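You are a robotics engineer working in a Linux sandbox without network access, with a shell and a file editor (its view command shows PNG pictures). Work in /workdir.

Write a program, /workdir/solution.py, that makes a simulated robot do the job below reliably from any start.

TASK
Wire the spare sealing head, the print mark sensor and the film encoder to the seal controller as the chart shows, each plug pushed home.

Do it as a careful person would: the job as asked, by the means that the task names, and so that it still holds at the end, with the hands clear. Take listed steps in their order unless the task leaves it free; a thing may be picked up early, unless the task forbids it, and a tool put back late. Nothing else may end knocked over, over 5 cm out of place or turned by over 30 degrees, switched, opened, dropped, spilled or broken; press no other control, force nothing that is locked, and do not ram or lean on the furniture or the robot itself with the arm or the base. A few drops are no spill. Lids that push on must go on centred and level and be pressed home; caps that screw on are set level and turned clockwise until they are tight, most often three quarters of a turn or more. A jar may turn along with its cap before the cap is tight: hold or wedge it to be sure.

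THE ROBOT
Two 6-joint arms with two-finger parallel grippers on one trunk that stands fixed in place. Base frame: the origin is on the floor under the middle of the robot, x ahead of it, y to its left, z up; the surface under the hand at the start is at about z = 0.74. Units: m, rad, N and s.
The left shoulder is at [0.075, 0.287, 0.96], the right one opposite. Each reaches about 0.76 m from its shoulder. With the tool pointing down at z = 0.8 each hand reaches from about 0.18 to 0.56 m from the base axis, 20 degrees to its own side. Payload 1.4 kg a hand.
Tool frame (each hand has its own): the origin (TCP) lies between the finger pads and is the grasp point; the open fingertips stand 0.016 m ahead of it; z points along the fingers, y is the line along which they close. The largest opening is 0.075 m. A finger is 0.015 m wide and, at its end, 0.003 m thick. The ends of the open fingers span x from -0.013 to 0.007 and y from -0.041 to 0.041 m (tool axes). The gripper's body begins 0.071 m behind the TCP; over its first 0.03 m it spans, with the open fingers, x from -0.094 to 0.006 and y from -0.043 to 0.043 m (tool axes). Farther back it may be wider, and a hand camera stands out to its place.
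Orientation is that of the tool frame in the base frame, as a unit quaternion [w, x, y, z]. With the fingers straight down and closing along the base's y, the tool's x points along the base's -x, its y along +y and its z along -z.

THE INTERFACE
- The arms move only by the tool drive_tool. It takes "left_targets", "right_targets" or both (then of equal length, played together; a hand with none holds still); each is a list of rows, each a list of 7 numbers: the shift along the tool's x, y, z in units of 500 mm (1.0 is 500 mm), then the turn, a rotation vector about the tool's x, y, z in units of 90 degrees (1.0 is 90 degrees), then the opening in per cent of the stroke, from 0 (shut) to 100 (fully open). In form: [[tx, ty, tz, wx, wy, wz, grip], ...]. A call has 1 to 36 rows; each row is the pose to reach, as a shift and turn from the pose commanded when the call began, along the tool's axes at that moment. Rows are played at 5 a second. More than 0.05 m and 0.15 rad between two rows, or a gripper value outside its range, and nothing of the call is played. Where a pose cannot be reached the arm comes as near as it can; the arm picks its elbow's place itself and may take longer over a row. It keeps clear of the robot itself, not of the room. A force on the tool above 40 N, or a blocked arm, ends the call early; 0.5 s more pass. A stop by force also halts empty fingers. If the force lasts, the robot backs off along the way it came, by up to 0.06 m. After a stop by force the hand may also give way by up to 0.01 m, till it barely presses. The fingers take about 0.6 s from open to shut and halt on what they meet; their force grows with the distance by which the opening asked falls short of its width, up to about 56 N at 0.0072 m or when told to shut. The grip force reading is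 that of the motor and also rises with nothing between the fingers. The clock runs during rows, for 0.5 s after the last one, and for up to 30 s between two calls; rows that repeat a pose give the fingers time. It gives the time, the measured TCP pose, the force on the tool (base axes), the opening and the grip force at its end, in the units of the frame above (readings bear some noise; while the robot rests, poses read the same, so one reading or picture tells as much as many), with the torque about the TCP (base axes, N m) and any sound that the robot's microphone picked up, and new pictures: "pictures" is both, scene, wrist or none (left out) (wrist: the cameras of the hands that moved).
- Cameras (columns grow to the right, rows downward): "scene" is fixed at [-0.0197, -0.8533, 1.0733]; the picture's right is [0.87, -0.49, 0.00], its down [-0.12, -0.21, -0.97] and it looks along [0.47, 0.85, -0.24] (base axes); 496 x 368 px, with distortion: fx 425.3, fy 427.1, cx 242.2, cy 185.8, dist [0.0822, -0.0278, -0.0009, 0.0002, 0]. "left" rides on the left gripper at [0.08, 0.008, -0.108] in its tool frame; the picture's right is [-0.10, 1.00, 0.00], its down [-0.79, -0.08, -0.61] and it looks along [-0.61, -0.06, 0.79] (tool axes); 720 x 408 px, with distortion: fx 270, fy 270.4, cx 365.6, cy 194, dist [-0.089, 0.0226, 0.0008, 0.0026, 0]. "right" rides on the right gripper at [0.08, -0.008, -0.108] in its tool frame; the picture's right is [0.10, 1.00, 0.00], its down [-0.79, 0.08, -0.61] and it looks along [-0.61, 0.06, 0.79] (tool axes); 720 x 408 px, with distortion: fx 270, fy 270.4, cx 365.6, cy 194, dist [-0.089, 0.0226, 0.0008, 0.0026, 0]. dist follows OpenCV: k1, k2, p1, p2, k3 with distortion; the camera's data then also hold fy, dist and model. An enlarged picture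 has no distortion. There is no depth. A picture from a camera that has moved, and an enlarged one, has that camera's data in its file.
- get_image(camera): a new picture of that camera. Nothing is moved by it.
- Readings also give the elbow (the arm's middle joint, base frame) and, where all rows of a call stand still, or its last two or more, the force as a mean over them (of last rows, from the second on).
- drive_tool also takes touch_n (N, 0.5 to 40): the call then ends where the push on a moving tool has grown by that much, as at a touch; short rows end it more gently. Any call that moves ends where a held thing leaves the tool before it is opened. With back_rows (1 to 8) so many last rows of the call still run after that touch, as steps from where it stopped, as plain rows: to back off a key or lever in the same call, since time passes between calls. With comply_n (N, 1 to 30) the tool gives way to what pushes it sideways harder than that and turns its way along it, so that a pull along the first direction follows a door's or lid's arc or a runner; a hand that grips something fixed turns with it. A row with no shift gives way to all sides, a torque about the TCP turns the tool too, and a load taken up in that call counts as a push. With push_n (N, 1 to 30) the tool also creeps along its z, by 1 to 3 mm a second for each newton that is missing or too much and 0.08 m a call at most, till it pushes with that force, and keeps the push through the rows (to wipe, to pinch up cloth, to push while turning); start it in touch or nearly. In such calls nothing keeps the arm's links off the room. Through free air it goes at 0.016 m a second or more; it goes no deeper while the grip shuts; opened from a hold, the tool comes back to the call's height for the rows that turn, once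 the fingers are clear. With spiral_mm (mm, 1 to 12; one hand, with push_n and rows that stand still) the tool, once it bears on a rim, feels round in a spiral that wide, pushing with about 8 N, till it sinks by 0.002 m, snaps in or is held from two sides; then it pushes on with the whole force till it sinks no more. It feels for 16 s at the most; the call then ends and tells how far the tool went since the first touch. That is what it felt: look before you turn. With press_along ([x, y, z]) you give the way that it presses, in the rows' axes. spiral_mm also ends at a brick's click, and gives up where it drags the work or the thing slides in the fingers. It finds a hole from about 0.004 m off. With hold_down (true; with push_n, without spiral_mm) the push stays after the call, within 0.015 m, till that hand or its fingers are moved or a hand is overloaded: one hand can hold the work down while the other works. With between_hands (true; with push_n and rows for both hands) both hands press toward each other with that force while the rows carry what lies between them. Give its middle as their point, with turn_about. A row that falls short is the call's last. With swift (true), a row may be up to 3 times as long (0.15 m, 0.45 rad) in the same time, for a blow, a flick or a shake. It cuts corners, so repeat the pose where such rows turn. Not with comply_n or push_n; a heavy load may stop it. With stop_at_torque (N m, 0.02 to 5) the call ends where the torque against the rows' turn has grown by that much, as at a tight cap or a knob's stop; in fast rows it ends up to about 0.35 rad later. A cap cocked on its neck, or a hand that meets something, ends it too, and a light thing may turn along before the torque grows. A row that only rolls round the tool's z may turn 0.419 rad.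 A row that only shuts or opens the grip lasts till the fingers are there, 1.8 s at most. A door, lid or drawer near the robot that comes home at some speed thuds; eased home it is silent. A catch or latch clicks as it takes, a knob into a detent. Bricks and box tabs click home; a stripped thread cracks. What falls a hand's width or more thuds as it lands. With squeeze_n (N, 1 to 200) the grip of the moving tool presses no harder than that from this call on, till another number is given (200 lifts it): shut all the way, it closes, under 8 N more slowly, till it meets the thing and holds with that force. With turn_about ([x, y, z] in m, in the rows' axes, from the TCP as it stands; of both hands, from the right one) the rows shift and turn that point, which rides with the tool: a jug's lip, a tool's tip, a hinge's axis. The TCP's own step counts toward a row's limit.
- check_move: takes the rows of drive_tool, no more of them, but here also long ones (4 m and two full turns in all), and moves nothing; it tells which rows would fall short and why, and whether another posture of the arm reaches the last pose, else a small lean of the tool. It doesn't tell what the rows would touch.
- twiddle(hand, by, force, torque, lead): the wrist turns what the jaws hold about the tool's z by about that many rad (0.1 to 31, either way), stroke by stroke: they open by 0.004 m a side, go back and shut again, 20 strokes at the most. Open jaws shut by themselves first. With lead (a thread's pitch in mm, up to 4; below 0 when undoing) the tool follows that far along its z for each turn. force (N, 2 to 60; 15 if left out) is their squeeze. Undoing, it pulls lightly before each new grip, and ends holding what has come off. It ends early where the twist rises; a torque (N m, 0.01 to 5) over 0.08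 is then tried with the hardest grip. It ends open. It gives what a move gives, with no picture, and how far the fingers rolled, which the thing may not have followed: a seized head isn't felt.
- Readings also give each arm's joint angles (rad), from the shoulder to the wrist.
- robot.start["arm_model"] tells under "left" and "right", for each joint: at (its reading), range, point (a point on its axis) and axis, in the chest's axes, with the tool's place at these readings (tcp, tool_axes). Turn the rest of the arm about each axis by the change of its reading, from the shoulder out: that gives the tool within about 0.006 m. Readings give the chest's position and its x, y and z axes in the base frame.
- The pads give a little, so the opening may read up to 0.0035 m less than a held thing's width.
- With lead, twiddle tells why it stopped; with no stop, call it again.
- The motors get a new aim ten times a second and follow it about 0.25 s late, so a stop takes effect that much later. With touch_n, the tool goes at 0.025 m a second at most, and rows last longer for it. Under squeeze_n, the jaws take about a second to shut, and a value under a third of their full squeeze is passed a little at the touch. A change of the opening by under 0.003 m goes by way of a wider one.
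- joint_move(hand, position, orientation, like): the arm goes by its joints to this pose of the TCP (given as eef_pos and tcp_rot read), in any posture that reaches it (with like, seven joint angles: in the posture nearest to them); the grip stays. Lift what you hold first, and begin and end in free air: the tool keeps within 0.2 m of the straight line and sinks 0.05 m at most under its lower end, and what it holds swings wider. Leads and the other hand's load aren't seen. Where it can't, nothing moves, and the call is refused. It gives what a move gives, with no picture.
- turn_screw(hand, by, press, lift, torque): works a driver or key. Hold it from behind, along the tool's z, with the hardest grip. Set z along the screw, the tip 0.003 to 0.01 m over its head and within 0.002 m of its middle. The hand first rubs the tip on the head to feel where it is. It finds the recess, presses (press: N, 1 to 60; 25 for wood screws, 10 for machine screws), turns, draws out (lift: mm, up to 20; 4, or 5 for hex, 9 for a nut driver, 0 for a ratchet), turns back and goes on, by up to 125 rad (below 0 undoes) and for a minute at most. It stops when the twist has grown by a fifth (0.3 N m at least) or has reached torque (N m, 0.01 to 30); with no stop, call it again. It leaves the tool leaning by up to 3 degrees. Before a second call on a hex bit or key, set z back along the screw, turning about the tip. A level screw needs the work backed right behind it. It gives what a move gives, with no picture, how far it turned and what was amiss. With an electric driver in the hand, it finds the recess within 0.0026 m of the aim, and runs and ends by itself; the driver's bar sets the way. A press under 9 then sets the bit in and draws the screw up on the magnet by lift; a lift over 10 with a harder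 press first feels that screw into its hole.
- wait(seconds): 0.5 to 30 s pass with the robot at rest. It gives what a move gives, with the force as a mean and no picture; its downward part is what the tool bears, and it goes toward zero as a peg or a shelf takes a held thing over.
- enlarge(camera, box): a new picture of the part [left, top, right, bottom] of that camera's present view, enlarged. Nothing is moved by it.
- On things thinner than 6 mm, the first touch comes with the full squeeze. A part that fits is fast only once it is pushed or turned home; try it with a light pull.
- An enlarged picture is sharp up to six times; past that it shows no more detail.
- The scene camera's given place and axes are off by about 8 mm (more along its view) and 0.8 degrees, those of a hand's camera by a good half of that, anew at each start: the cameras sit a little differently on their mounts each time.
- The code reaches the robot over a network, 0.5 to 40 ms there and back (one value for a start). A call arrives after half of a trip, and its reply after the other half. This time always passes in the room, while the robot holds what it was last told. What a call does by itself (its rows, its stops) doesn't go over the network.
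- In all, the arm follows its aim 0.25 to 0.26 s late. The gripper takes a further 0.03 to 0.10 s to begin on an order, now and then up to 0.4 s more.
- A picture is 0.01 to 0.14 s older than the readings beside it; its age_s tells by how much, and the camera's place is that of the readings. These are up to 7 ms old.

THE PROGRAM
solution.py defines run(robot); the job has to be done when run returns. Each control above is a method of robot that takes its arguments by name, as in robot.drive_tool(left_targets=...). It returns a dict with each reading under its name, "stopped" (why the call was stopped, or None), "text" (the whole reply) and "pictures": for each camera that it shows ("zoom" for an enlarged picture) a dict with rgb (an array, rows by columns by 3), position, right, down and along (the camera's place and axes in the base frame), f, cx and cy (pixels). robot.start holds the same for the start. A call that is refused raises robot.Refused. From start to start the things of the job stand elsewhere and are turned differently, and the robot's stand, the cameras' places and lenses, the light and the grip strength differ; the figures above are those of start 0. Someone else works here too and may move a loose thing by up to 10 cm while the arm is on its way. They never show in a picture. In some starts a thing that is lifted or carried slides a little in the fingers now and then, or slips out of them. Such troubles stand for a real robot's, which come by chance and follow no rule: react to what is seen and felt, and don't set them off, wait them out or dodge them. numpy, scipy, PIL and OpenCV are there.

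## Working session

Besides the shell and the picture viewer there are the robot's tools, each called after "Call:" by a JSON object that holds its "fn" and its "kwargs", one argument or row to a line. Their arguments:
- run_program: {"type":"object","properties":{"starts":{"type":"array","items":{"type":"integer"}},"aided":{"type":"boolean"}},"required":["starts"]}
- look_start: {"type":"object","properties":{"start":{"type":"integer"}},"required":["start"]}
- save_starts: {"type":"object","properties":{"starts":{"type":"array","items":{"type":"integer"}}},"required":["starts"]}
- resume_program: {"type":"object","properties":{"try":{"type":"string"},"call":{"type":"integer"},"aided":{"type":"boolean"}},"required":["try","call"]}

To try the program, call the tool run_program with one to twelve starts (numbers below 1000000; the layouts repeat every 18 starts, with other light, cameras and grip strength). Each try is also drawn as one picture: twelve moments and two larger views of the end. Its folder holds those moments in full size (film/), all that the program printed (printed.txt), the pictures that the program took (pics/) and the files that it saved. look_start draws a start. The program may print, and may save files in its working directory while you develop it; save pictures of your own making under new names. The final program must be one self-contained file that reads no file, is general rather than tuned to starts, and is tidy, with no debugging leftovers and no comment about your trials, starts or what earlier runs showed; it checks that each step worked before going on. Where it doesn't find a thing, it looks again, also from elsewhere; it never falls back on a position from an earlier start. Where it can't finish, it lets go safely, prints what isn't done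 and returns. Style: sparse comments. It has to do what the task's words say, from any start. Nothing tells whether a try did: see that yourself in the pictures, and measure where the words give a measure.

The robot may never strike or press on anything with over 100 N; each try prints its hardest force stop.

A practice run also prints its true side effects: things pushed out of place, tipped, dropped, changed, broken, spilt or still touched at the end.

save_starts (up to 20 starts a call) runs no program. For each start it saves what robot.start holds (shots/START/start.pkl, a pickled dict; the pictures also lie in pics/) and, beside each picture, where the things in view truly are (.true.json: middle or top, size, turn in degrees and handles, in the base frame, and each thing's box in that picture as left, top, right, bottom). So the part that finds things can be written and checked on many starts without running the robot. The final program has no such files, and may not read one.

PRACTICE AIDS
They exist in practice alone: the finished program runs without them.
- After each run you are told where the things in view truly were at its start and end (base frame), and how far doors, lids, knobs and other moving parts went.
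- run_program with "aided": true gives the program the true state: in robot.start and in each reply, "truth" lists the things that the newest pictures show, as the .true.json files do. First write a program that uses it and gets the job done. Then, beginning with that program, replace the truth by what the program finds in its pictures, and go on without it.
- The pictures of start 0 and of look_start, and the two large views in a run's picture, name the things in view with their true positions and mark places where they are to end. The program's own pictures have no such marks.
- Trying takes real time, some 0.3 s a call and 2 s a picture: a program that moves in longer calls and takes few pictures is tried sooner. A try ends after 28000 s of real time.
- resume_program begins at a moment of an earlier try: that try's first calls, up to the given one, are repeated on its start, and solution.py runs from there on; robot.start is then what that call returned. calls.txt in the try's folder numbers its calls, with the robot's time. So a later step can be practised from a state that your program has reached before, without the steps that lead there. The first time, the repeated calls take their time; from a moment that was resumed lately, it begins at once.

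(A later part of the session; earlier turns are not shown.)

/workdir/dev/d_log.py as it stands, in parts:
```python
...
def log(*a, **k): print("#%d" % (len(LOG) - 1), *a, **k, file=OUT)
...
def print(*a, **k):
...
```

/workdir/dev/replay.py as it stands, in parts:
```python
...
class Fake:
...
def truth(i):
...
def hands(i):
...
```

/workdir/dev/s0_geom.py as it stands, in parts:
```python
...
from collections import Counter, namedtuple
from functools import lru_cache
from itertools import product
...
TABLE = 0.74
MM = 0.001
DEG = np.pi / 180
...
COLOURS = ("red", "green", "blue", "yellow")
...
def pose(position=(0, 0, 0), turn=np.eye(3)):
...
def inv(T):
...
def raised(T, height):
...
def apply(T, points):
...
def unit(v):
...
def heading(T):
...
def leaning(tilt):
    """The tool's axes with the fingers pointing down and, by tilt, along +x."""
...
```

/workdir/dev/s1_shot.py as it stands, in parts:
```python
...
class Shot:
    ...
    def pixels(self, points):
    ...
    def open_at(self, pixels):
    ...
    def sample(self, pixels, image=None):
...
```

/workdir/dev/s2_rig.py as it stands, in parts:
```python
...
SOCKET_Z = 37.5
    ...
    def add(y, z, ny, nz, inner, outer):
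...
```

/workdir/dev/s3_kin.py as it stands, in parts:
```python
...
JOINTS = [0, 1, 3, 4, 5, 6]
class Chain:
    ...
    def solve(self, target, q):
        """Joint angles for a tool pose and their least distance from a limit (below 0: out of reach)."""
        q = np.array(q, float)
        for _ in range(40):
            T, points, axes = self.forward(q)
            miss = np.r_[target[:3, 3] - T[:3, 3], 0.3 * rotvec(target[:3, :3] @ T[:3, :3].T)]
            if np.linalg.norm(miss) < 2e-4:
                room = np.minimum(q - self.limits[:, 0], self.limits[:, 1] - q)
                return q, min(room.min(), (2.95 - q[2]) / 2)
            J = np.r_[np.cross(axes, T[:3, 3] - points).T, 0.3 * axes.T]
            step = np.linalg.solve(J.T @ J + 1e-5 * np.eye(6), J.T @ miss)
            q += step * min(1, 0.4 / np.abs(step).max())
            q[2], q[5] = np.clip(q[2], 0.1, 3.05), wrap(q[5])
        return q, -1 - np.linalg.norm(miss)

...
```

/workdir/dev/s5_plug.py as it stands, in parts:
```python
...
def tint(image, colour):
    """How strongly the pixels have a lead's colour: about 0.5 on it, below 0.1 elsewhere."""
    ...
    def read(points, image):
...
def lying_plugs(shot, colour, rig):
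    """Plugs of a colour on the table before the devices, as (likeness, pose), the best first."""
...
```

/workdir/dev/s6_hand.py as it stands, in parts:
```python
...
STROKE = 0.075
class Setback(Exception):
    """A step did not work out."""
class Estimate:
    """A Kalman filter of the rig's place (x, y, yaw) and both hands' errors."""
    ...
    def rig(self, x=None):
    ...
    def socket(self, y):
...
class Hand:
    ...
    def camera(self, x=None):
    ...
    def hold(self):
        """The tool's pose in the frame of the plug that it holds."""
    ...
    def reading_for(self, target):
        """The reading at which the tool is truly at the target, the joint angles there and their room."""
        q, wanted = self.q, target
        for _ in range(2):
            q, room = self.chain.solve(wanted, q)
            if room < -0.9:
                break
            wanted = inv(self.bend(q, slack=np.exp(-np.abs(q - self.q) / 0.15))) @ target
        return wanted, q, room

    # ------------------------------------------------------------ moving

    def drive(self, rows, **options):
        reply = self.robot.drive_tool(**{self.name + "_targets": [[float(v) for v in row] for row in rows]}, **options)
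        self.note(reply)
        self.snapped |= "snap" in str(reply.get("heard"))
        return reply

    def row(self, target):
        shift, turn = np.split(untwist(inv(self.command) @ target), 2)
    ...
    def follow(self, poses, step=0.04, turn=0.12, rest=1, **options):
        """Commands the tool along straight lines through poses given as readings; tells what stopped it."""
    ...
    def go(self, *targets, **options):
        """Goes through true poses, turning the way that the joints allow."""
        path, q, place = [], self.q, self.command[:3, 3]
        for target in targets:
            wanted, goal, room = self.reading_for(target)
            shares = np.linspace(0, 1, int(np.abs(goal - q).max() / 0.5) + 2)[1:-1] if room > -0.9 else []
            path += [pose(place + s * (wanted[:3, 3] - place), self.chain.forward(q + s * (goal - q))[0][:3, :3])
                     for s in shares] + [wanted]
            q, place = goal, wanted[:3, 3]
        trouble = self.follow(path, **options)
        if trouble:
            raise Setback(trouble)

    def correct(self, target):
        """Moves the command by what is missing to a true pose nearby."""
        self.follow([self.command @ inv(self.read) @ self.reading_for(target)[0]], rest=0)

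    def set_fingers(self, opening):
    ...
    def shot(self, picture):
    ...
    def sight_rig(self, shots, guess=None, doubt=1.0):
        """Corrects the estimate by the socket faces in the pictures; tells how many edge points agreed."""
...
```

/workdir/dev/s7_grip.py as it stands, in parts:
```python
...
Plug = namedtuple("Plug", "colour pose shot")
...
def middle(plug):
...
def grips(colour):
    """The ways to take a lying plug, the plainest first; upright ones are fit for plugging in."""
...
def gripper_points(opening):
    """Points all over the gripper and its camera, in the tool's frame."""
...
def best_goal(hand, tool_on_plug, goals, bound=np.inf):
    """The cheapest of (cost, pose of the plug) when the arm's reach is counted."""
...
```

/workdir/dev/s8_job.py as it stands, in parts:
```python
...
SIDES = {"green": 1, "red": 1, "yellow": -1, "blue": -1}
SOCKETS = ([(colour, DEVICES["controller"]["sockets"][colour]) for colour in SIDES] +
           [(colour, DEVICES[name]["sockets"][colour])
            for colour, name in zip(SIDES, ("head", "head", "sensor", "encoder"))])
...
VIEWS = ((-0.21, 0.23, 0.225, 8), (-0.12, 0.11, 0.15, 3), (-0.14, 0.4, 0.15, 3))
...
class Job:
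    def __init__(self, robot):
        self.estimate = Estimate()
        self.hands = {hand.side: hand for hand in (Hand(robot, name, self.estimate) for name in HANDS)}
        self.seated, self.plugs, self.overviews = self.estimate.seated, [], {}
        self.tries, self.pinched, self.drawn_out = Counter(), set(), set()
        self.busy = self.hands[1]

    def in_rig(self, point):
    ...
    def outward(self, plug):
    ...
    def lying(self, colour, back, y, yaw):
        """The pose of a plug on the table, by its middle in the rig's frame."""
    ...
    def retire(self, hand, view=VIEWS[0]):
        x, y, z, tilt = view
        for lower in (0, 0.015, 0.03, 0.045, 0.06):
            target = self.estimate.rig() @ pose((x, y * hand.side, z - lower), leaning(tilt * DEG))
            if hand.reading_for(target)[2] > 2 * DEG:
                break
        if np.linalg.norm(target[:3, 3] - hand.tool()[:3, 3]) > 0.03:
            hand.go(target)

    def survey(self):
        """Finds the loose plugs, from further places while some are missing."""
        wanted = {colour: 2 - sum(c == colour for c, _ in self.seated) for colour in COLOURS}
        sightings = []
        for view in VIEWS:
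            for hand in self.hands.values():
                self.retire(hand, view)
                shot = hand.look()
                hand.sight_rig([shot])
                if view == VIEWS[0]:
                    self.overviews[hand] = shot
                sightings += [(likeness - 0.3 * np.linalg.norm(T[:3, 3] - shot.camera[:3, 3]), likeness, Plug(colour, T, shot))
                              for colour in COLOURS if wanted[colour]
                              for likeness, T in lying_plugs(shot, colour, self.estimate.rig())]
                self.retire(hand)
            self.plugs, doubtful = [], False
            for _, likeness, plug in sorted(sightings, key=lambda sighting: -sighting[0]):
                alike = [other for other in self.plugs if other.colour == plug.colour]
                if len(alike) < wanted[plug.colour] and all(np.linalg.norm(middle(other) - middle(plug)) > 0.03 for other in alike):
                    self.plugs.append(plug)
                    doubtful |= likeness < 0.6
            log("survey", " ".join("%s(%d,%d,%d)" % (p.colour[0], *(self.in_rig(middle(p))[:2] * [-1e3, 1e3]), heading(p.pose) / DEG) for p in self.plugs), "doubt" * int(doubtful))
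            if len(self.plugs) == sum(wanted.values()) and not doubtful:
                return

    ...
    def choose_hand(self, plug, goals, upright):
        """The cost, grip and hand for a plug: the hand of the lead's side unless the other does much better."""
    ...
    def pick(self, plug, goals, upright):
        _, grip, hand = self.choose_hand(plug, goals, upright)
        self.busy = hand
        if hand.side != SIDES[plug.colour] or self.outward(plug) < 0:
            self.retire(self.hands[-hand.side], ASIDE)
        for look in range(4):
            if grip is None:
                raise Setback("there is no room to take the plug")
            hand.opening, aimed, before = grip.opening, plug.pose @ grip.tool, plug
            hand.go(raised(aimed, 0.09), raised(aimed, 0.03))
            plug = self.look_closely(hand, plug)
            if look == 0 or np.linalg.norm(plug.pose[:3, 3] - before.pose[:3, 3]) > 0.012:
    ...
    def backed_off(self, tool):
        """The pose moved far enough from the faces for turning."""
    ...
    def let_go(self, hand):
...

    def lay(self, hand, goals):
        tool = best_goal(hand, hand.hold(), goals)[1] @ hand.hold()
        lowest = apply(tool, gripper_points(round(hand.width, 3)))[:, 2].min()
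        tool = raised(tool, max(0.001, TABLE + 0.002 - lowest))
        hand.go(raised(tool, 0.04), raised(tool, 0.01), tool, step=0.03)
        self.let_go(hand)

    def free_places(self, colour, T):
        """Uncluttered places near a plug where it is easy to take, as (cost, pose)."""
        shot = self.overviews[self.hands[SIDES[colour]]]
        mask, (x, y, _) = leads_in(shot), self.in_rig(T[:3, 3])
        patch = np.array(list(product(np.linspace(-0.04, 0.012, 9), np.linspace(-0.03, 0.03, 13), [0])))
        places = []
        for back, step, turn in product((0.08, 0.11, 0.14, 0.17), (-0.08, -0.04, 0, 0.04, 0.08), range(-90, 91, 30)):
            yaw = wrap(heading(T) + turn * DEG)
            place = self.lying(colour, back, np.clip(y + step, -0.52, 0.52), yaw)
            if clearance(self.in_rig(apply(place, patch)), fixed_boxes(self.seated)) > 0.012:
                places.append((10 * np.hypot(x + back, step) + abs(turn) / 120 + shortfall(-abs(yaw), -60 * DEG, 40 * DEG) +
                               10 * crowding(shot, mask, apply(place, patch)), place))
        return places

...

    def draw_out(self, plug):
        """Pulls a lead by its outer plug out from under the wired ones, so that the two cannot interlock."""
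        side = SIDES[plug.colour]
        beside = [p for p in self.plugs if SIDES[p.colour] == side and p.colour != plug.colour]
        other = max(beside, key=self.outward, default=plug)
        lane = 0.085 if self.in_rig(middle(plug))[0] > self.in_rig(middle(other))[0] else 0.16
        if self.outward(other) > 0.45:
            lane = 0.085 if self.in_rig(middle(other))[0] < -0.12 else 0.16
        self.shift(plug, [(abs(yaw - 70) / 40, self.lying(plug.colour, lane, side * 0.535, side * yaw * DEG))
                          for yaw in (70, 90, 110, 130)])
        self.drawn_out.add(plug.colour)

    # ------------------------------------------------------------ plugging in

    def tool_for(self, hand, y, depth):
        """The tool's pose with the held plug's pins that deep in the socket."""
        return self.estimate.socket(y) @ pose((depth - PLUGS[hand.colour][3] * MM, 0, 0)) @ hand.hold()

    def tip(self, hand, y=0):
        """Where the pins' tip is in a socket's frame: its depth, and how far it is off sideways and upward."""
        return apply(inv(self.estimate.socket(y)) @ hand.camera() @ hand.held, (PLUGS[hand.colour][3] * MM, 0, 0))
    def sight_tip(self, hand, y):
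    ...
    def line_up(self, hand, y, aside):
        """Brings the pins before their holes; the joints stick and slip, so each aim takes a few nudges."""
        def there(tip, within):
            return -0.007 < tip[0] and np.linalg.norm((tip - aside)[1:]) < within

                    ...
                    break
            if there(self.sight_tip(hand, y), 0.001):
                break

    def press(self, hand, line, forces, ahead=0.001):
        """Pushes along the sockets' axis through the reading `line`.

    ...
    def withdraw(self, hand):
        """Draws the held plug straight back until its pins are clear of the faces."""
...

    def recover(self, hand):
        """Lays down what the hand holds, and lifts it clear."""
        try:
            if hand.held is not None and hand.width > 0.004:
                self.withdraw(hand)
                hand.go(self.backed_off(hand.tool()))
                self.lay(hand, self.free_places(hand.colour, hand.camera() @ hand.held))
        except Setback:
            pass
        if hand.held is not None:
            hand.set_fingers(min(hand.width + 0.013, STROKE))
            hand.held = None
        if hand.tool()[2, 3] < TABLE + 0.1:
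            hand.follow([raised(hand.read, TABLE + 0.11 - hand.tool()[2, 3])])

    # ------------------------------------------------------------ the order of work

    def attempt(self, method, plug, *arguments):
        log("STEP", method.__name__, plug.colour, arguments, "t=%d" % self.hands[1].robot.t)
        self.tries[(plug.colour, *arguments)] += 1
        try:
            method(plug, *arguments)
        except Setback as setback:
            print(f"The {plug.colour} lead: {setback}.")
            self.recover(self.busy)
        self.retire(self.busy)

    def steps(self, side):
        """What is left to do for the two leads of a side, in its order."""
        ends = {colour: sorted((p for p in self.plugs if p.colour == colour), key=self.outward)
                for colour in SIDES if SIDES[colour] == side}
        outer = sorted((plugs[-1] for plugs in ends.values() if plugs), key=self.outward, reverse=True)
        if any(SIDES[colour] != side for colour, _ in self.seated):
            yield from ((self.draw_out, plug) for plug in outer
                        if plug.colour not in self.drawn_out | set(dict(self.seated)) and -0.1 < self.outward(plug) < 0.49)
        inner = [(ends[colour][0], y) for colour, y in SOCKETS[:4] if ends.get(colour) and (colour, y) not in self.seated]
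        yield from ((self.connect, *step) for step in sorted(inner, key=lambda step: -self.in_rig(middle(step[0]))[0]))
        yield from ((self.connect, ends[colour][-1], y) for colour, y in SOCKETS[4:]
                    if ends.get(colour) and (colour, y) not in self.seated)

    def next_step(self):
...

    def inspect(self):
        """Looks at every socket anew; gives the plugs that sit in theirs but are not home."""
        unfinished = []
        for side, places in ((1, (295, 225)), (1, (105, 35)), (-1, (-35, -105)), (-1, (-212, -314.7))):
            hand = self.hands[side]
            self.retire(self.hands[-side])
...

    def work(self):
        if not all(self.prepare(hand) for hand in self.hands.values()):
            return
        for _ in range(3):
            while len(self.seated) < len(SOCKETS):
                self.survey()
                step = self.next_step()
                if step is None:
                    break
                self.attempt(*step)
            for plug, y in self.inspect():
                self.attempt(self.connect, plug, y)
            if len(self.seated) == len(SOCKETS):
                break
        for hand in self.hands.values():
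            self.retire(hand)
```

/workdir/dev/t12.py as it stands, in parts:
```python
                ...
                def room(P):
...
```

View /workdir/my/m1.png

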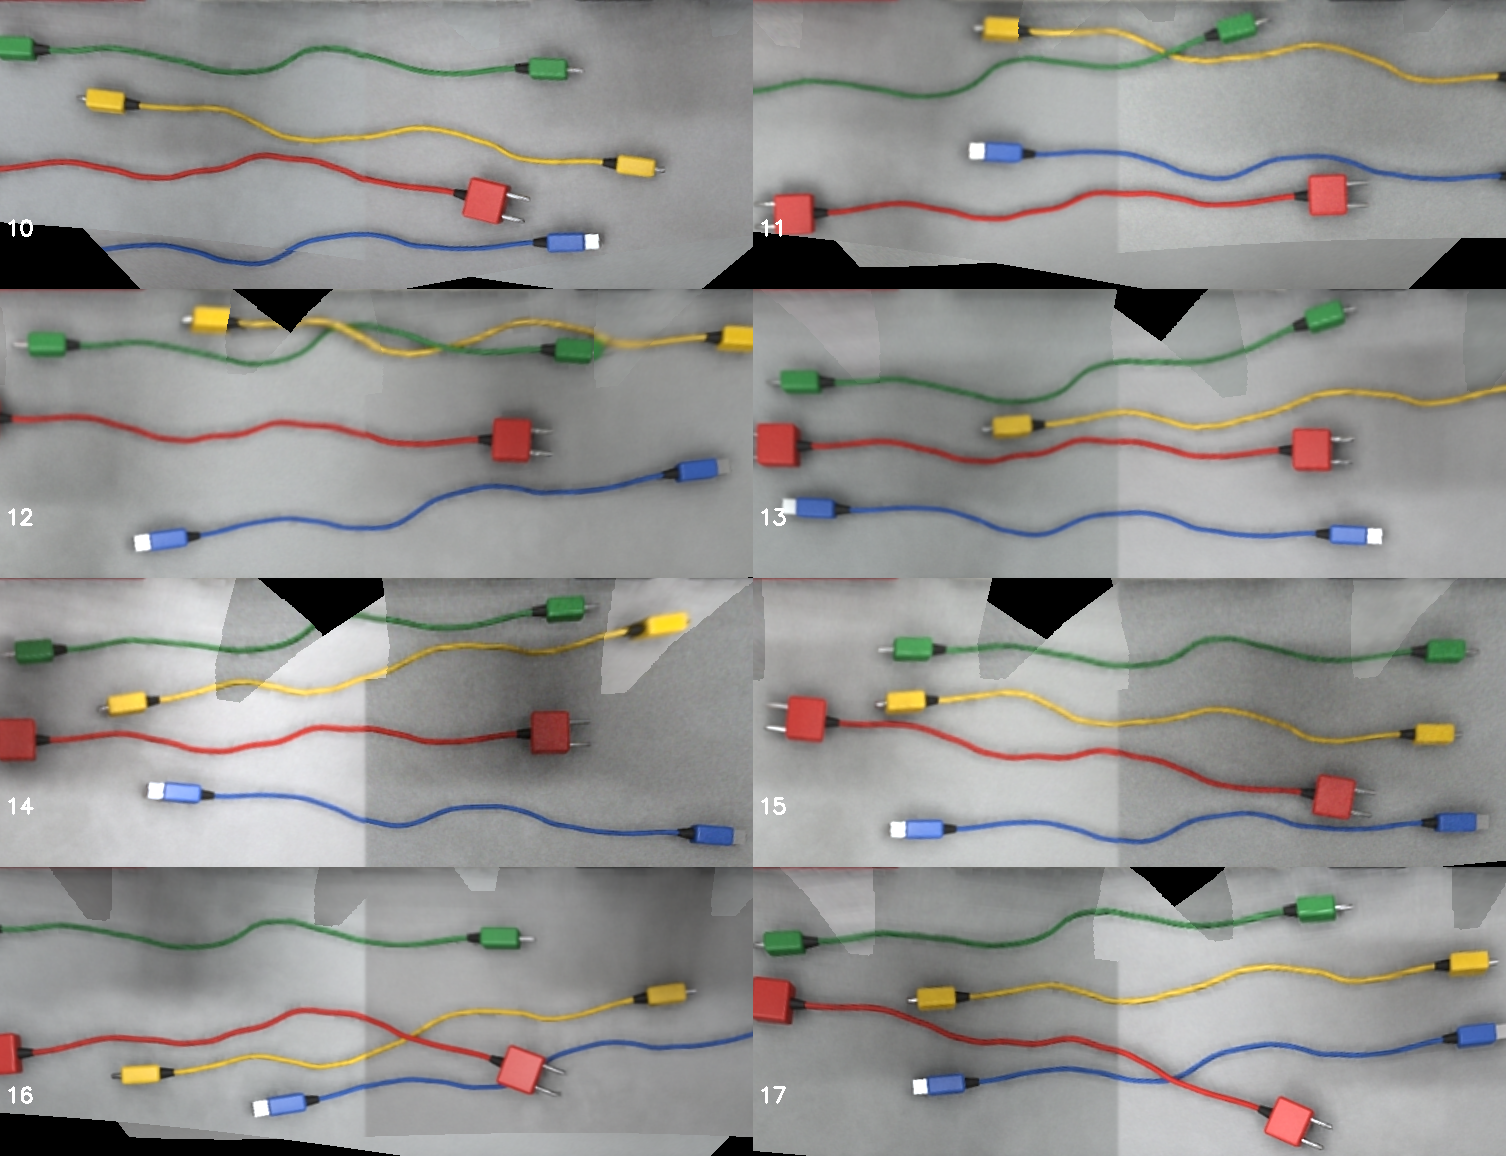

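View /workdir/my/m2.png

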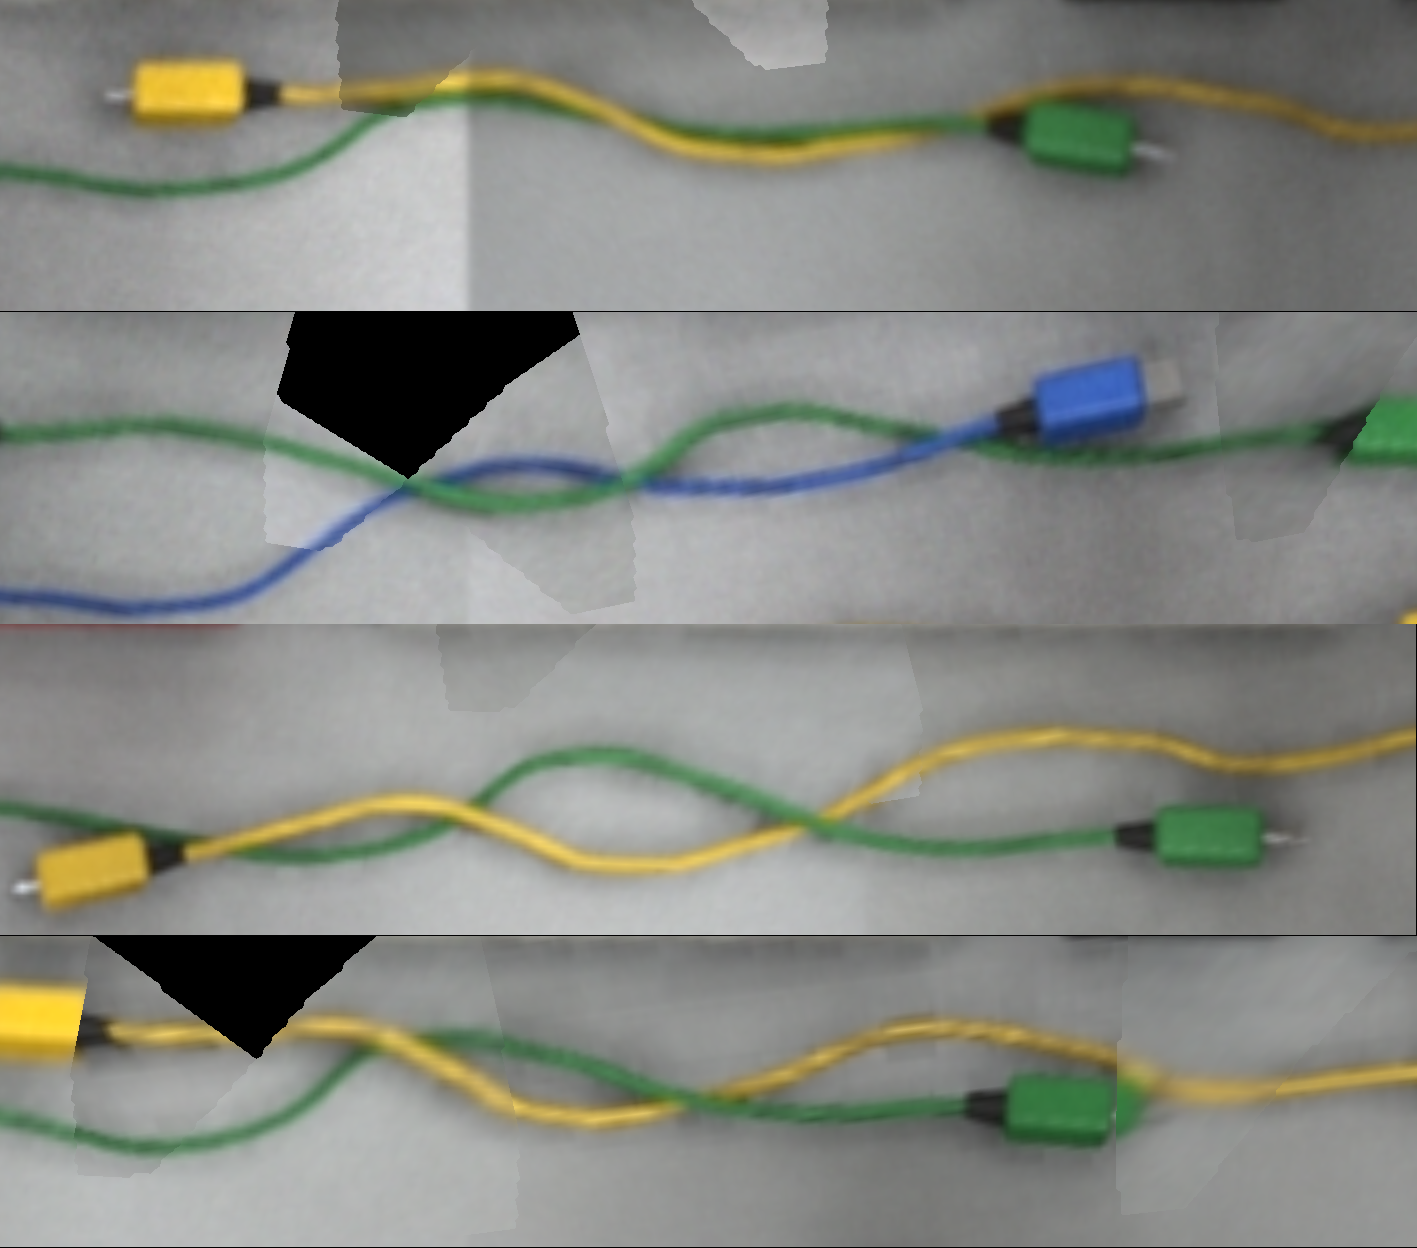

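```bash
cd /workdir/dev && cat > t24.py <<'E'
from replay import *
L=pickle.load(open('/workdir/runs/016_start0/log.pkl','rb'))
st=L[0][2]; ch=Chain(st['arm_model']['left'],pose(st['chest position']))
print(ch.limits.T)
def T_of(o,n='left'):
    w,x,y,z=o[n+'_tcp_rot']; return pose(o[n+'_eef_pos'],Rotation.from_quat([x,y,z,w]).as_matrix())
for i in (15,20,280,283,284,285,286):
    o=L[i][2]
    if 'left_eef_pos' not in o: continue
    q=np.array(o['left_joint angles'])[JOINTS]; T=T_of(o)
    print(i,L[i][0],T[:3,3],q,'room',ch.solve(T,q)[1]/DEG)
    if i in(20,283):
        for h in (-0.09,-0.06,-0.03,0,0.03,0.045,0.06,0.09):
            qq,r=ch.solve(raised(T,h),q); print('   ',h,qq,round(r/DEG,1))
for i in (20,286): print(L[i][2]['text'][:600])
E
python t24.py
```

```text
[[-2.583 -1.536  0.035 -1.536  0.035 -2.059]
 [ 3.019  2.059  3.054  1.536  3.107  2.059]]
15 drive_tool [0.269 0.172 1.002] [ 0.513 -0.028  1.751  1.333  1.627  0.431] room 11.689337939226801
20 drive_tool [ 0.424 -0.16   0.846] [ 0.862  1.316  0.281  1.121  1.302 -0.506] room -57.31742970947718
    -0.09 [ 0.862  1.292  0.688  0.738  1.302 -0.506] 37.4
    -0.06 [ 0.862  1.257  0.639  0.822  1.302 -0.506] 34.6
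    -0.03 [ 0.862  1.247  0.54   0.931  1.302 -0.506] 28.9
    0 [ 0.862  1.326  0.26   1.131  1.302 -0.506] -57.3
    0.03 [ 0.862  1.314  0.171  1.232  1.302 -0.506] -58.1
    0.045 [ 0.862  1.126  0.5    1.09   1.302 -0.506] -58.1
    0.06 [ 0.862  1.099  0.5    1.117  1.302 -0.506] -58.4
    0.09 [ 0.862  1.047  0.5    1.168  1.302 -0.506] -59.0
280 drive_tool [ 0.376 -0.219  0.804] [ 1.025  1.183  0.744  0.681  1.415 -0.627] room 40.77137060116266
283 drive_tool [ 0.376 -0.222  0.78 ] [ 0.986  1.433  0.323  0.916  1.271 -0.606] room 15.440691808668422
    -0.09 [ 0.986  1.58   0.379  0.714  1.271 -0.607] 19.7
    -0.06 [ 0.986  1.492  0.441  0.741  1.271 -0.607] 23.3
    -0.03 [ 0.986  1.439  0.429  0.805  1.271 -0.607] 22.6
    0 [ 0.986  1.442  0.304  0.927  1.271 -0.607] 15.4
    0.03 [ 0.986  1.368  0.336  0.969  1.271 -0.607] -58.9
    0.045 [ 0.986  1.559  0.1    1.231  1.271 -0.606] -57.8
    0.06 [ 0.986  1.261  0.409  1.001  1.271 -0.607] -64.0
    0.09 [ 0.986  1.177  0.5    0.995  1.271 -0.606] -58.3
284 drive_tool [ 0.371 -0.216  0.763] [ 0.984  1.456  0.332  0.923  1.264 -0.607] room 16.0977590129264
285 drive_tool [ 0.373 -0.214  0.763] [ 0.981  1.468  0.307  0.941  1.264 -0.609] room 15.718388221796157
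286 drive_tool [ 0.375 -0.216  0.792] [ 0.981  1.422  0.29   0.974  1.276 -0.567] room -57.31336494163517
time: 50.3
left_eef_pos: [0.4236, -0.1603, 0.8457]
left_tcp_rot: [0.182, 0.634, 0.733, -0.166]
left_force: [0.8, 0.1, 0.8]
left_ft_torque: [0.02, -0.01, 0.02]
left_width: 0.0324
left_grasp_force: 0.1
left_joint angles: [0.862, 1.316, 0.0, 0.281, 1.121, 1.302, -0.506]
left_elbow: [0.2391, 0.0911, 1.0271]
left hand out of reach, approached as far as the arm can: row 13 (row 13: the arm can't take that pose from this posture; short by 0.011 m and 0.035 rad)
right_eef_pos: [0.2889, -0.6131, 0.9645]
right_tcp_rot: [0.097, 0.028, 0.994, 0.032]
right_force: [-0.1, 0.7, -0.4]
right_ft_torque: [-0.01, 
time: 455.1
left_eef_pos: [0.375, -0.2164, 0.7918]
left_tcp_rot: [0.188, 0.697, 0.666, -0.186]
left_force: [0.2, 0.0, 0.4]
left_ft_torque: [-0.01, 0.03, 0.03]
left_width: 0.0151
left_grasp_force: 55.9
left_joint angles: [0.981, 1.422, 0.0, 0.29, 0.974, 1.276, -0.567]
left_elbow: [0.2159, 0.0659, 0.9989]
left hand out of reach, approached as far as the arm can: row 2 (row 2: the arm is stretched; short by 0.019 m and 0.017 rad)
right_eef_pos: [0.2871, -0.6135, 0.9654]
right_tcp_rot: [0.095, 0.024, 0.995, 0.032]
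right_force: [-0.1, -0.2, -1.0]
right_ft_torque: [-0.01, 0.01, 0.01]
right_width: 0.
```

```bash
cd /workdir/dev && python - <<'E'
import re
s=open('s7_grip.py').read()
s+='''

# ---------------------------------------------------------------- which lead lies on which

def plan_view(shots, rig):
    """Each colour's tint on the table, by mm from the faces and from y = -650 mm, out of the nearest picture."""
    back, y = np.meshgrid(np.arange(260), np.arange(-650, 651), indexing="ij")
    floor = apply(rig, np.stack([-back, y, 0 * y + 4 - SOCKET_Z], -1) * MM)
    seen = [apply(inv(shot.camera), floor) for shot in shots]
    at = [shot.pixels(points) for shot, points in zip(shots, seen)]
    detail = [shot.open_at(pixels) * shot.f[0] / np.linalg.norm(points, axis=2) for shot, pixels, points in zip(shots, at, seen)]
    image = np.choose(np.argmax(detail, 0)[..., None], [shot.sample(pixels, shot.rgb) for shot, pixels in zip(shots, at)])
    return {colour: np.clip(tint(image, colour) / 0.4, 0, 1) for colour in COLOURS}


def course(shade, ends):
    """The rows and columns of a cable that runs along the columns of a plan view between two (row, column) ends."""
    (row, first), (last_row, last) = sorted(ends, key=lambda end: end[1])
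    cost, steps = 0.5 * np.abs(np.arange(len(shade)) - row), []
    for column in shade.T[first:last]:
        options = [np.roll(cost, step) + 0.06 * step ** 2 for step in range(-2, 3)]
        steps.append(np.argmin(options, 0) - 2)
        cost = np.min(options, 0) - column
    rows = [np.argmin(cost + 0.5 * np.abs(np.arange(len(shade)) - last_row))]
    for step in steps[::-1]:
        rows.append((rows[-1] - step[rows[-1]]) % len(shade))
    return np.array(rows[-2::-1], int), np.arange(first, last)
'''
open('s7_grip.py','w').write(s)
E
cat > t25.py <<'E'
from replay import *
import sys
ims=[]
for i in range(18):
    L,est,Hs=hands(i); shots=[]
    for h,H in Hs.items():
        s=H.shot(L[1][2]['pictures'][h]); t=np.median(s.rgb[30:150,120:600],(0,1))+1; H.gains=t.mean()/t
        s=H.shot(L[1][2]['pictures'][h]); H.sight_rig([s]); shots.append(s)
    V=plan_view(shots,est.rig()); T=truth(i); out=[]
    for c in COLOURS:
        if len(T[c])<2: out.append(c+'?'); continue
        ends=[(apply(inv(est.rig())@P,(-0.046,0,0))[:2]*[-1e3,1e3]+[0,650]).astype(int) for P in T[c]]
        at=course(V[c],ends)
        for d in COLOURS:
            if d!=c:
                e=V[d][at]-V[c][at]
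                if e.max()>-0.1 and V[d][at][e.argmax()]>0.1: out.append('%s<%s %.2f n%d @%d'%(c[0],d[0],e.max(),(e>0.1).sum(),at[1][e.argmax()]-650))
    print(i,' | '.join(out))
E
python t25.py
```

```text
0 b<r 0.97 n4 @-9
1 g<r 0.92 n7 @199 | g<y 0.14 n2 @207 | y<r 0.85 n5 @-32
2 r<y 1.00 n7 @53 | b<g 0.14 n1 @-167
3 
4 g<y 1.00 n16 @-51 | y<g 1.00 n6 @-147
5 y<g 0.85 n2 @40
6 
7 g<b 0.81 n6 @-144 | b<g 0.89 n11 @14
8 y<r 1.00 n5 @-98 | y<b 0.64 n18 @89
9 g<y 1.00 n13 @119 | y<g 0.95 n2 @15
10 
11 y<g 0.91 n3 @-42
12 g<y 1.00 n12 @17 | y<g 1.00 n3 @-68
13 
14 
15 
16 b<r 1.00 n31 @-127 | y<r 1.00 n3 @-38
17 b<r 1.00 n4 @-47
```

```bash
cd /workdir/dev && cp -r /workdir/dev /workdir/dev_016 && python - <<'E'
def sub(f,a,b,n=1):
    s=open(f).read(); assert s.count(a)>=1,(f,a); assert n!=1 or s.count(a)==1,(f,a,s.count(a)); open(f,'w').write(s.replace(a,b))
sub('s3_kin.py',"return q, min(room.min(), (2.95 - q[2]) / 2)","return q, min(room.min(), (2.95 - q[2]) / 2, (q[2] - 0.3) / 2)")
sub('s6_hand.py','''    # ------------------------------------------------------------ moving
''','''    def within_reach(self, target):
        """The target, or a pose a little lower or nearer to the shoulder if the arm cannot take it."""
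        ways = [unit(self.chain.points[1] - target[:3, 3])] + [np.array([0, 0, -1])] * int(target[2, 3] > TABLE + 0.16)
        nearby = (pose(size * way) @ target for size in np.arange(0, 0.07, 0.012) for way in ways)
        return next((T for T in nearby if self.reading_for(T)[2] > 2 * DEG), target)

    # ------------------------------------------------------------ moving
''')
sub('s6_hand.py',"wanted, goal, room = self.reading_for(target)\n            shares","wanted, goal, room = self.reading_for(self.within_reach(target))\n            shares")
sub('s6_hand.py','''        self.follow([self.command @ inv(self.read) @ self.reading_for(target)[0]], rest=0)
''','''        trouble = self.follow([self.command @ inv(self.read) @ self.reading_for(target)[0]], rest=0)
        if trouble:
            raise Setback(trouble)
''')
f='s8_job.py'
sub(f,'''        self.estimate = Estimate()
''','''        self.robot, self.estimate = robot, Estimate()
''')
sub(f,"        self.busy = self.hands[1]\n","")
sub(f,"        self.busy = hand\n","")
sub(f,'''        x, y, z, tilt = view
        for lower in (0, 0.015, 0.03, 0.045, 0.06):
            target = self.estimate.rig() @ pose((x, y * hand.side, z - lower), leaning(tilt * DEG))
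            if hand.reading_for(target)[2] > 2 * DEG:
                break
        if np.linalg.norm(target[:3, 3] - hand.tool()[:3, 3]) > 0.03:
            hand.go(target)
''','''        x, y, z, tilt = view
        target = hand.within_reach(self.estimate.rig() @ pose((x, y * hand.side, z), leaning(tilt * DEG)))
        if np.linalg.norm(target[:3, 3] - hand.tool()[:3, 3]) > 0.03:
            hand.go(target)

    def retire_both(self):
        for hand in sorted(self.hands.values(), key=lambda hand: hand.side * self.in_rig(hand.tool()[:3, 3])[1]):
            self.retire(hand)
''')
sub(f,'''        sightings = []
        for view in VIEWS:''','''        sightings, self.plugs = [], []
        self.retire_both()
        for view in VIEWS:''')
s=open(f).read()
a=s.index('    def draw_out(self, plug):'); b=s.index('    # ------------------------------------------------------------ plugging in')
s=s[:a]+'''    def places_aside(self, plug):
        """Places far out on its own side for an outer plug, beside the other lead of that side."""
        side = SIDES[plug.colour]
        beside = [p for p in self.plugs if SIDES[p.colour] == side and p.colour != plug.colour]
        other = max(beside, key=self.outward, default=plug)
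        lane = 0.085 if self.in_rig(middle(plug))[0] > self.in_rig(middle(other))[0] else 0.16
        if self.outward(other) > 0.45:
            lane = 0.085 if self.in_rig(middle(other))[0] < -0.12 else 0.16
        return [(abs(yaw - 70) / 40, self.lying(plug.colour, lane, side * 0.535, side * yaw * DEG))
                for yaw in (70, 90, 110, 130)]

    def draw_out(self, *plugs):
        """Pulls leads out to their own sides by their outer plugs, one to a hand, so that they cannot interlock."""
        goals = [self.places_aside(plug) for plug in plugs]
        hands = [self.pick(plug, places, upright=False) for plug, places in zip(plugs, goals)]
        for hand, places in zip(hands, goals):
            hand.go(raised(self.laying(hand, places), 0.04), step=0.025)
        for hand, places in zip(hands, goals):
            self.lay(hand, places)
            self.drawn_out.add(hand.colour)

'''+s[b:]
a=s.index('    def lay(self, hand, goals):'); b=s.index('    def free_places')
s=s[:a]+'''    def laying(self, hand, goals):
        """The tool's pose for laying the held plug down at the best of the goals."""
        tool = best_goal(hand, hand.hold(), goals)[1] @ hand.hold()
        lowest = apply(tool, gripper_points(round(hand.width, 3)))[:, 2].min()
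        return raised(tool, max(0.001, TABLE + 0.002 - lowest))

    def lay(self, hand, goals):
        tool = self.laying(hand, goals)
        hand.go(raised(tool, 0.04), raised(tool, 0.01), tool, step=0.03)
        self.let_go(hand)

'''+s[b:]
a=s.index('    def recover(self, hand):'); b=s.index('    def inspect(self):')
s=s[:a]+'''    def recover(self, hand):
        """Lays down what the hand holds, and lifts it clear."""
        if hand.held is not None and hand.width > 0.004:
            with suppress(Setback):
                self.withdraw(hand)
                hand.go(self.backed_off(hand.tool()))
                self.lay(hand, self.free_places(hand.colour, hand.camera() @ hand.held))
        if hand.held is not None:
            lowest = apply(hand.tool(), gripper_points(round(hand.width, 3)))[:, 2].min()
            hand.follow([raised(hand.read, min(0, TABLE + 0.006 - lowest))], touch_n=15)
            hand.set_fingers(min(hand.width + 0.013, STROKE))
            hand.held = None
        if hand.tool()[2, 3] < TABLE + 0.1:
            with suppress(Setback):
                hand.go(raised(hand.tool(), TABLE + 0.11 - hand.tool()[2, 3]))

    # ------------------------------------------------------------ the order of work

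    def attempt(self, method, *arguments):
        try:
            return method(*arguments)
        except Setback as setback:
            print(f"Setback: {setback}.")
            for hand in self.hands.values():
                self.recover(hand)

    def ends(self, colour):
        """A lead's loose plugs, the inner one first."""
        return sorted((plug for plug in self.plugs if plug.colour == colour), key=self.outward)

    def parting_steps(self):
        """The left leads are wired first, so a right one that lies over them would be caught in their loops."""
        whole = [colour for colour in SIDES if len(self.ends(colour)) == 2 and self.outward(self.ends(colour)[1]) > 0.1]
        shades = plan_view(self.overviews.values(), self.estimate.rig())
        for left, right in product(whole, whole):
            if SIDES[left] > SIDES[right]:
                sleeves = [self.in_rig(apply(plug.pose, (-0.046, 0, 0))) / MM for plug in self.ends(left)]
                cable = course(shades[left], [(int(-x), int(y) + 650) for x, y, _ in sleeves])
                if np.max(shades[right][cable] - shades[left][cable], initial=0) > 0.45:
                    yield (left, right), self.draw_out, self.ends(right)[1], self.ends(left)[1]

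    def wiring_steps(self, side):
        """What is left to do for the two leads of a side, in its order."""
        ends = {colour: self.ends(colour) for colour in SIDES if SIDES[colour] == side and self.ends(colour)}
        if any(SIDES[colour] != side for colour, _ in self.seated):
            for plug in sorted((plugs[-1] for plugs in ends.values()), key=self.outward, reverse=True):
                if plug.colour not in self.drawn_out | set(dict(self.seated)) and -0.1 < self.outward(plug) < 0.49:
                    yield plug.colour, self.draw_out, plug
        inner = [(ends[colour][0], y) for colour, y in SOCKETS[:4] if colour in ends]
        outer = [(ends[colour][-1], y) for colour, y in SOCKETS[4:] if colour in ends]
        for plug, y in sorted(inner, key=lambda step: -self.in_rig(middle(step[0]))[0]) + outer:
            if (plug.colour, y) not in self.seated:
                yield y, self.connect, plug, y

    def next_step(self):
        """The first step that has not been tried too often, as a method and its arguments."""
        steps = [step for step in self.parting_steps() if self.tries[step[0]] < 2]
        steps += [*self.wiring_steps(1), *self.wiring_steps(-1)]
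        for limit, (name, *step) in product((3, 6), steps):
            if self.tries[name] < limit:
                self.tries[name] += 1
                log("STEP", step[0].__name__, name, "t=%d" % self.robot.t)
                return step

'''+s[b:]
a=s.index('    def work(self):')
s=s[:a]+'''    def work(self):
        for hand in self.hands.values():
            if not any(self.attempt(self.prepare, hand) for _ in range(2)):
                return print("The devices were not found.")
        for _ in range(3):
            while len(self.seated) < len(SOCKETS):
                self.attempt(self.survey)
                step = self.next_step()
                if step is None:
                    break
                self.attempt(*step)
            unfinished = self.attempt(self.inspect)
            if unfinished == [] and len(self.seated) == len(SOCKETS):
                break
            for plug, y in unfinished or []:
                self.attempt(self.connect, plug, y)
        self.attempt(self.retire_both)
'''
open(f,'w').write(s)
sub(f,'''        unfinished = []
        for side''','''        unfinished = []
        self.retire_both()
        for side''')
sub(f,'''            if there(self.sight_tip(hand, y), 0.001):
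                break
''','''            if there(self.sight_tip(hand, y), 0.001):
                return
        if not there(self.tip(hand, y), 0.003):
            raise Setback("the plug cannot be brought before its socket")
''')
sub(f,'''        whole = [colour for colour in SIDES if len(self.ends(colour)) == 2 and self.outward(self.ends(colour)[1]) > 0.1]
        shades''','''        whole = [colour for colour in SIDES if len(self.ends(colour)) == 2 and self.outward(self.ends(colour)[1]) > 0.1]
        if not whole:
            return
        shades''')
sub('s0_geom.py',"from functools","from contextlib import suppress\nfrom functools")
E
cat t22.py; ./build.sh d_log.py
```

```text
from replay import *
import lib
lib.log=lambda *a,**k:None
for i in range(18):
    L,est,Hs=hands(i); job=Job(Fake(L[0][2])); job.estimate=est; job.seated=est.seated; job.hands={h.side:h for h in Hs.values()}; found={}
    for h,H in Hs.items():
        s=H.shot(L[1][2]['pictures'][h]); H.sight_rig([s]); job.overviews[H]=s
        for c in COLOURS:
            for lk,P in lying_plugs(s,c,est.rig()):
                k=c,1 if heading(P)>0 else -1
                if lk>found.get(k,(0,))[0]: found[k]=(lk,Plug(c,P,s))
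    job.plugs=[f[1] for f in found.values()]; txt=''
    for st in list(job.steps(1))[:2]:
        c,g,H=job.choose_hand(st[1],[(0,est.socket(st[2]))],True)
        R=g.tool[:3,:3]@np.diag([-1.,1,-1]) if g else np.eye(3); y,l,t=Rotation.from_matrix(R).as_euler('ZXY',degrees=True)
        txt+=' | %s %.1f %s y%d l%d %s'%(st[1].colour[0],c,H.name[0],round(y),round(l),'H'*g.high if g else None)
    rooms=[int(H.reading_for(est.rig()@pose((x,y*H.side,z),leaning(t*DEG)))[2]/DEG) for H in Hs.values() for x,y,z,t in VIEWS+(ASIDE,)]
    print(i,txt,rooms)
1414 ../solution.py
```

```bash
cd /workdir/dev && cat > t22.py <<'E'
from replay import *
import lib
lib.log=lambda *a,**k:None
def d(g):
    if g is None: return None
    R=g.tool[:3,:3]@np.diag([-1.,1,-1]); y,l,t=Rotation.from_matrix(R).as_euler('ZXY',degrees=True); return 'y%d l%d%s'%(round(y),round(l),'H'*g.high)
for i in range(18):
    L,est,Hs=hands(i); job=Job(Fake(L[0][2])); job.estimate=est; job.seated=est.seated; job.hands={h.side:h for h in Hs.values()}; found={}
    for h,H in Hs.items():
        s=H.shot(L[1][2]['pictures'][h]); H.sight_rig([s]); job.overviews[H]=s
        for c in COLOURS:
            for lk,P in lying_plugs(s,c,est.rig()):
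                k=c,1 if heading(P)>0 else -1
                if lk>found.get(k,(0,))[0]: found[k]=(lk,Plug(c,P,s))
    job.plugs=[f[1] for f in found.values()]; txt=''
    for st in job.parting_steps():
        for p in st[2:]:
            c,g,H=job.choose_hand(p,job.places_aside(p),False); txt+=' | part %s %.1f %s %s'%(p.colour[0],c,H.name[0],d(g))
    for st in list(job.wiring_steps(1))[:2]:
        c,g,H=job.choose_hand(st[2],[(0,est.socket(st[3]))],True)
        txt+=' | %s %.1f %s %s'%(st[2].colour[0],c,H.name[0],d(g))
    rooms=[int(job.hands[SIDES[c]].reading_for(est.socket(y)@grips(c)[0].square)[2]/DEG) for c,y in SOCKETS]
    print(i,txt,min(rooms))
E
python t22.py
```

```text
0  | g 1.1 l y0 l9 | r 0.0 l y0 l0 23
1  | g 0.6 l y0 l9 | r 0.1 l y0 l0 22
2  | part y 0.0 r y0 l0 | part r 0.0 l y0 l0 | g 0.7 l y0 l0 | r 0.0 l y0 l0 20
3  | g 0.8 l y0 l9 | r 0.4 l y0 l0 22
4  | part y 0.6 r y0 l9 | part g 0.0 l y0 l0 | g 0.9 l y12 l9 | r 0.0 l y0 l0 22
5  | g 1.1 r y0 l0 | r 0.0 l y0 l0 27
6  | g 0.0 r y0 l0 | r 0.9 l y0 l0H 20
7  | part b 1.0 r y0 l9 | part g 0.9 l y-12 l0 | g 1.3 r y0 l9 | r 0.0 l y0 l0 28
8  | g 1.2 r y0 l9H | r 0.0 r y0 l0 22
9  | part y 0.5 r y0 l9 | part g 0.0 l y0 l0 | g 0.0 l y0 l0 | r 0.0 l y0 l0 21
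10  | g 0.0 l y0 l0 | r 0.0 l y0 l0 21
11  | g 0.5 l y0 l9 | r 0.0 l y0 l0 22
12  | part y 0.3 r y0 l9 | part g 0.0 l y0 l0 | g 0.7 r y12 l0 | r 0.0 l y0 l0 21
13  | g 1.2 l y0 l18 | r 0.0 l y0 l0 27
14  | g 0.7 r y12 l9 | r 0.4 l y12 l0 25
15  | g 0.0 r y0 l0 | r 2.5 l y24 l0H 24
16  | g 0.0 l y0 l0 | r 0.0 l y0 l0 21
17  | g 0.3 l y0 l9 | r 0.0 l y0 l0 25
```

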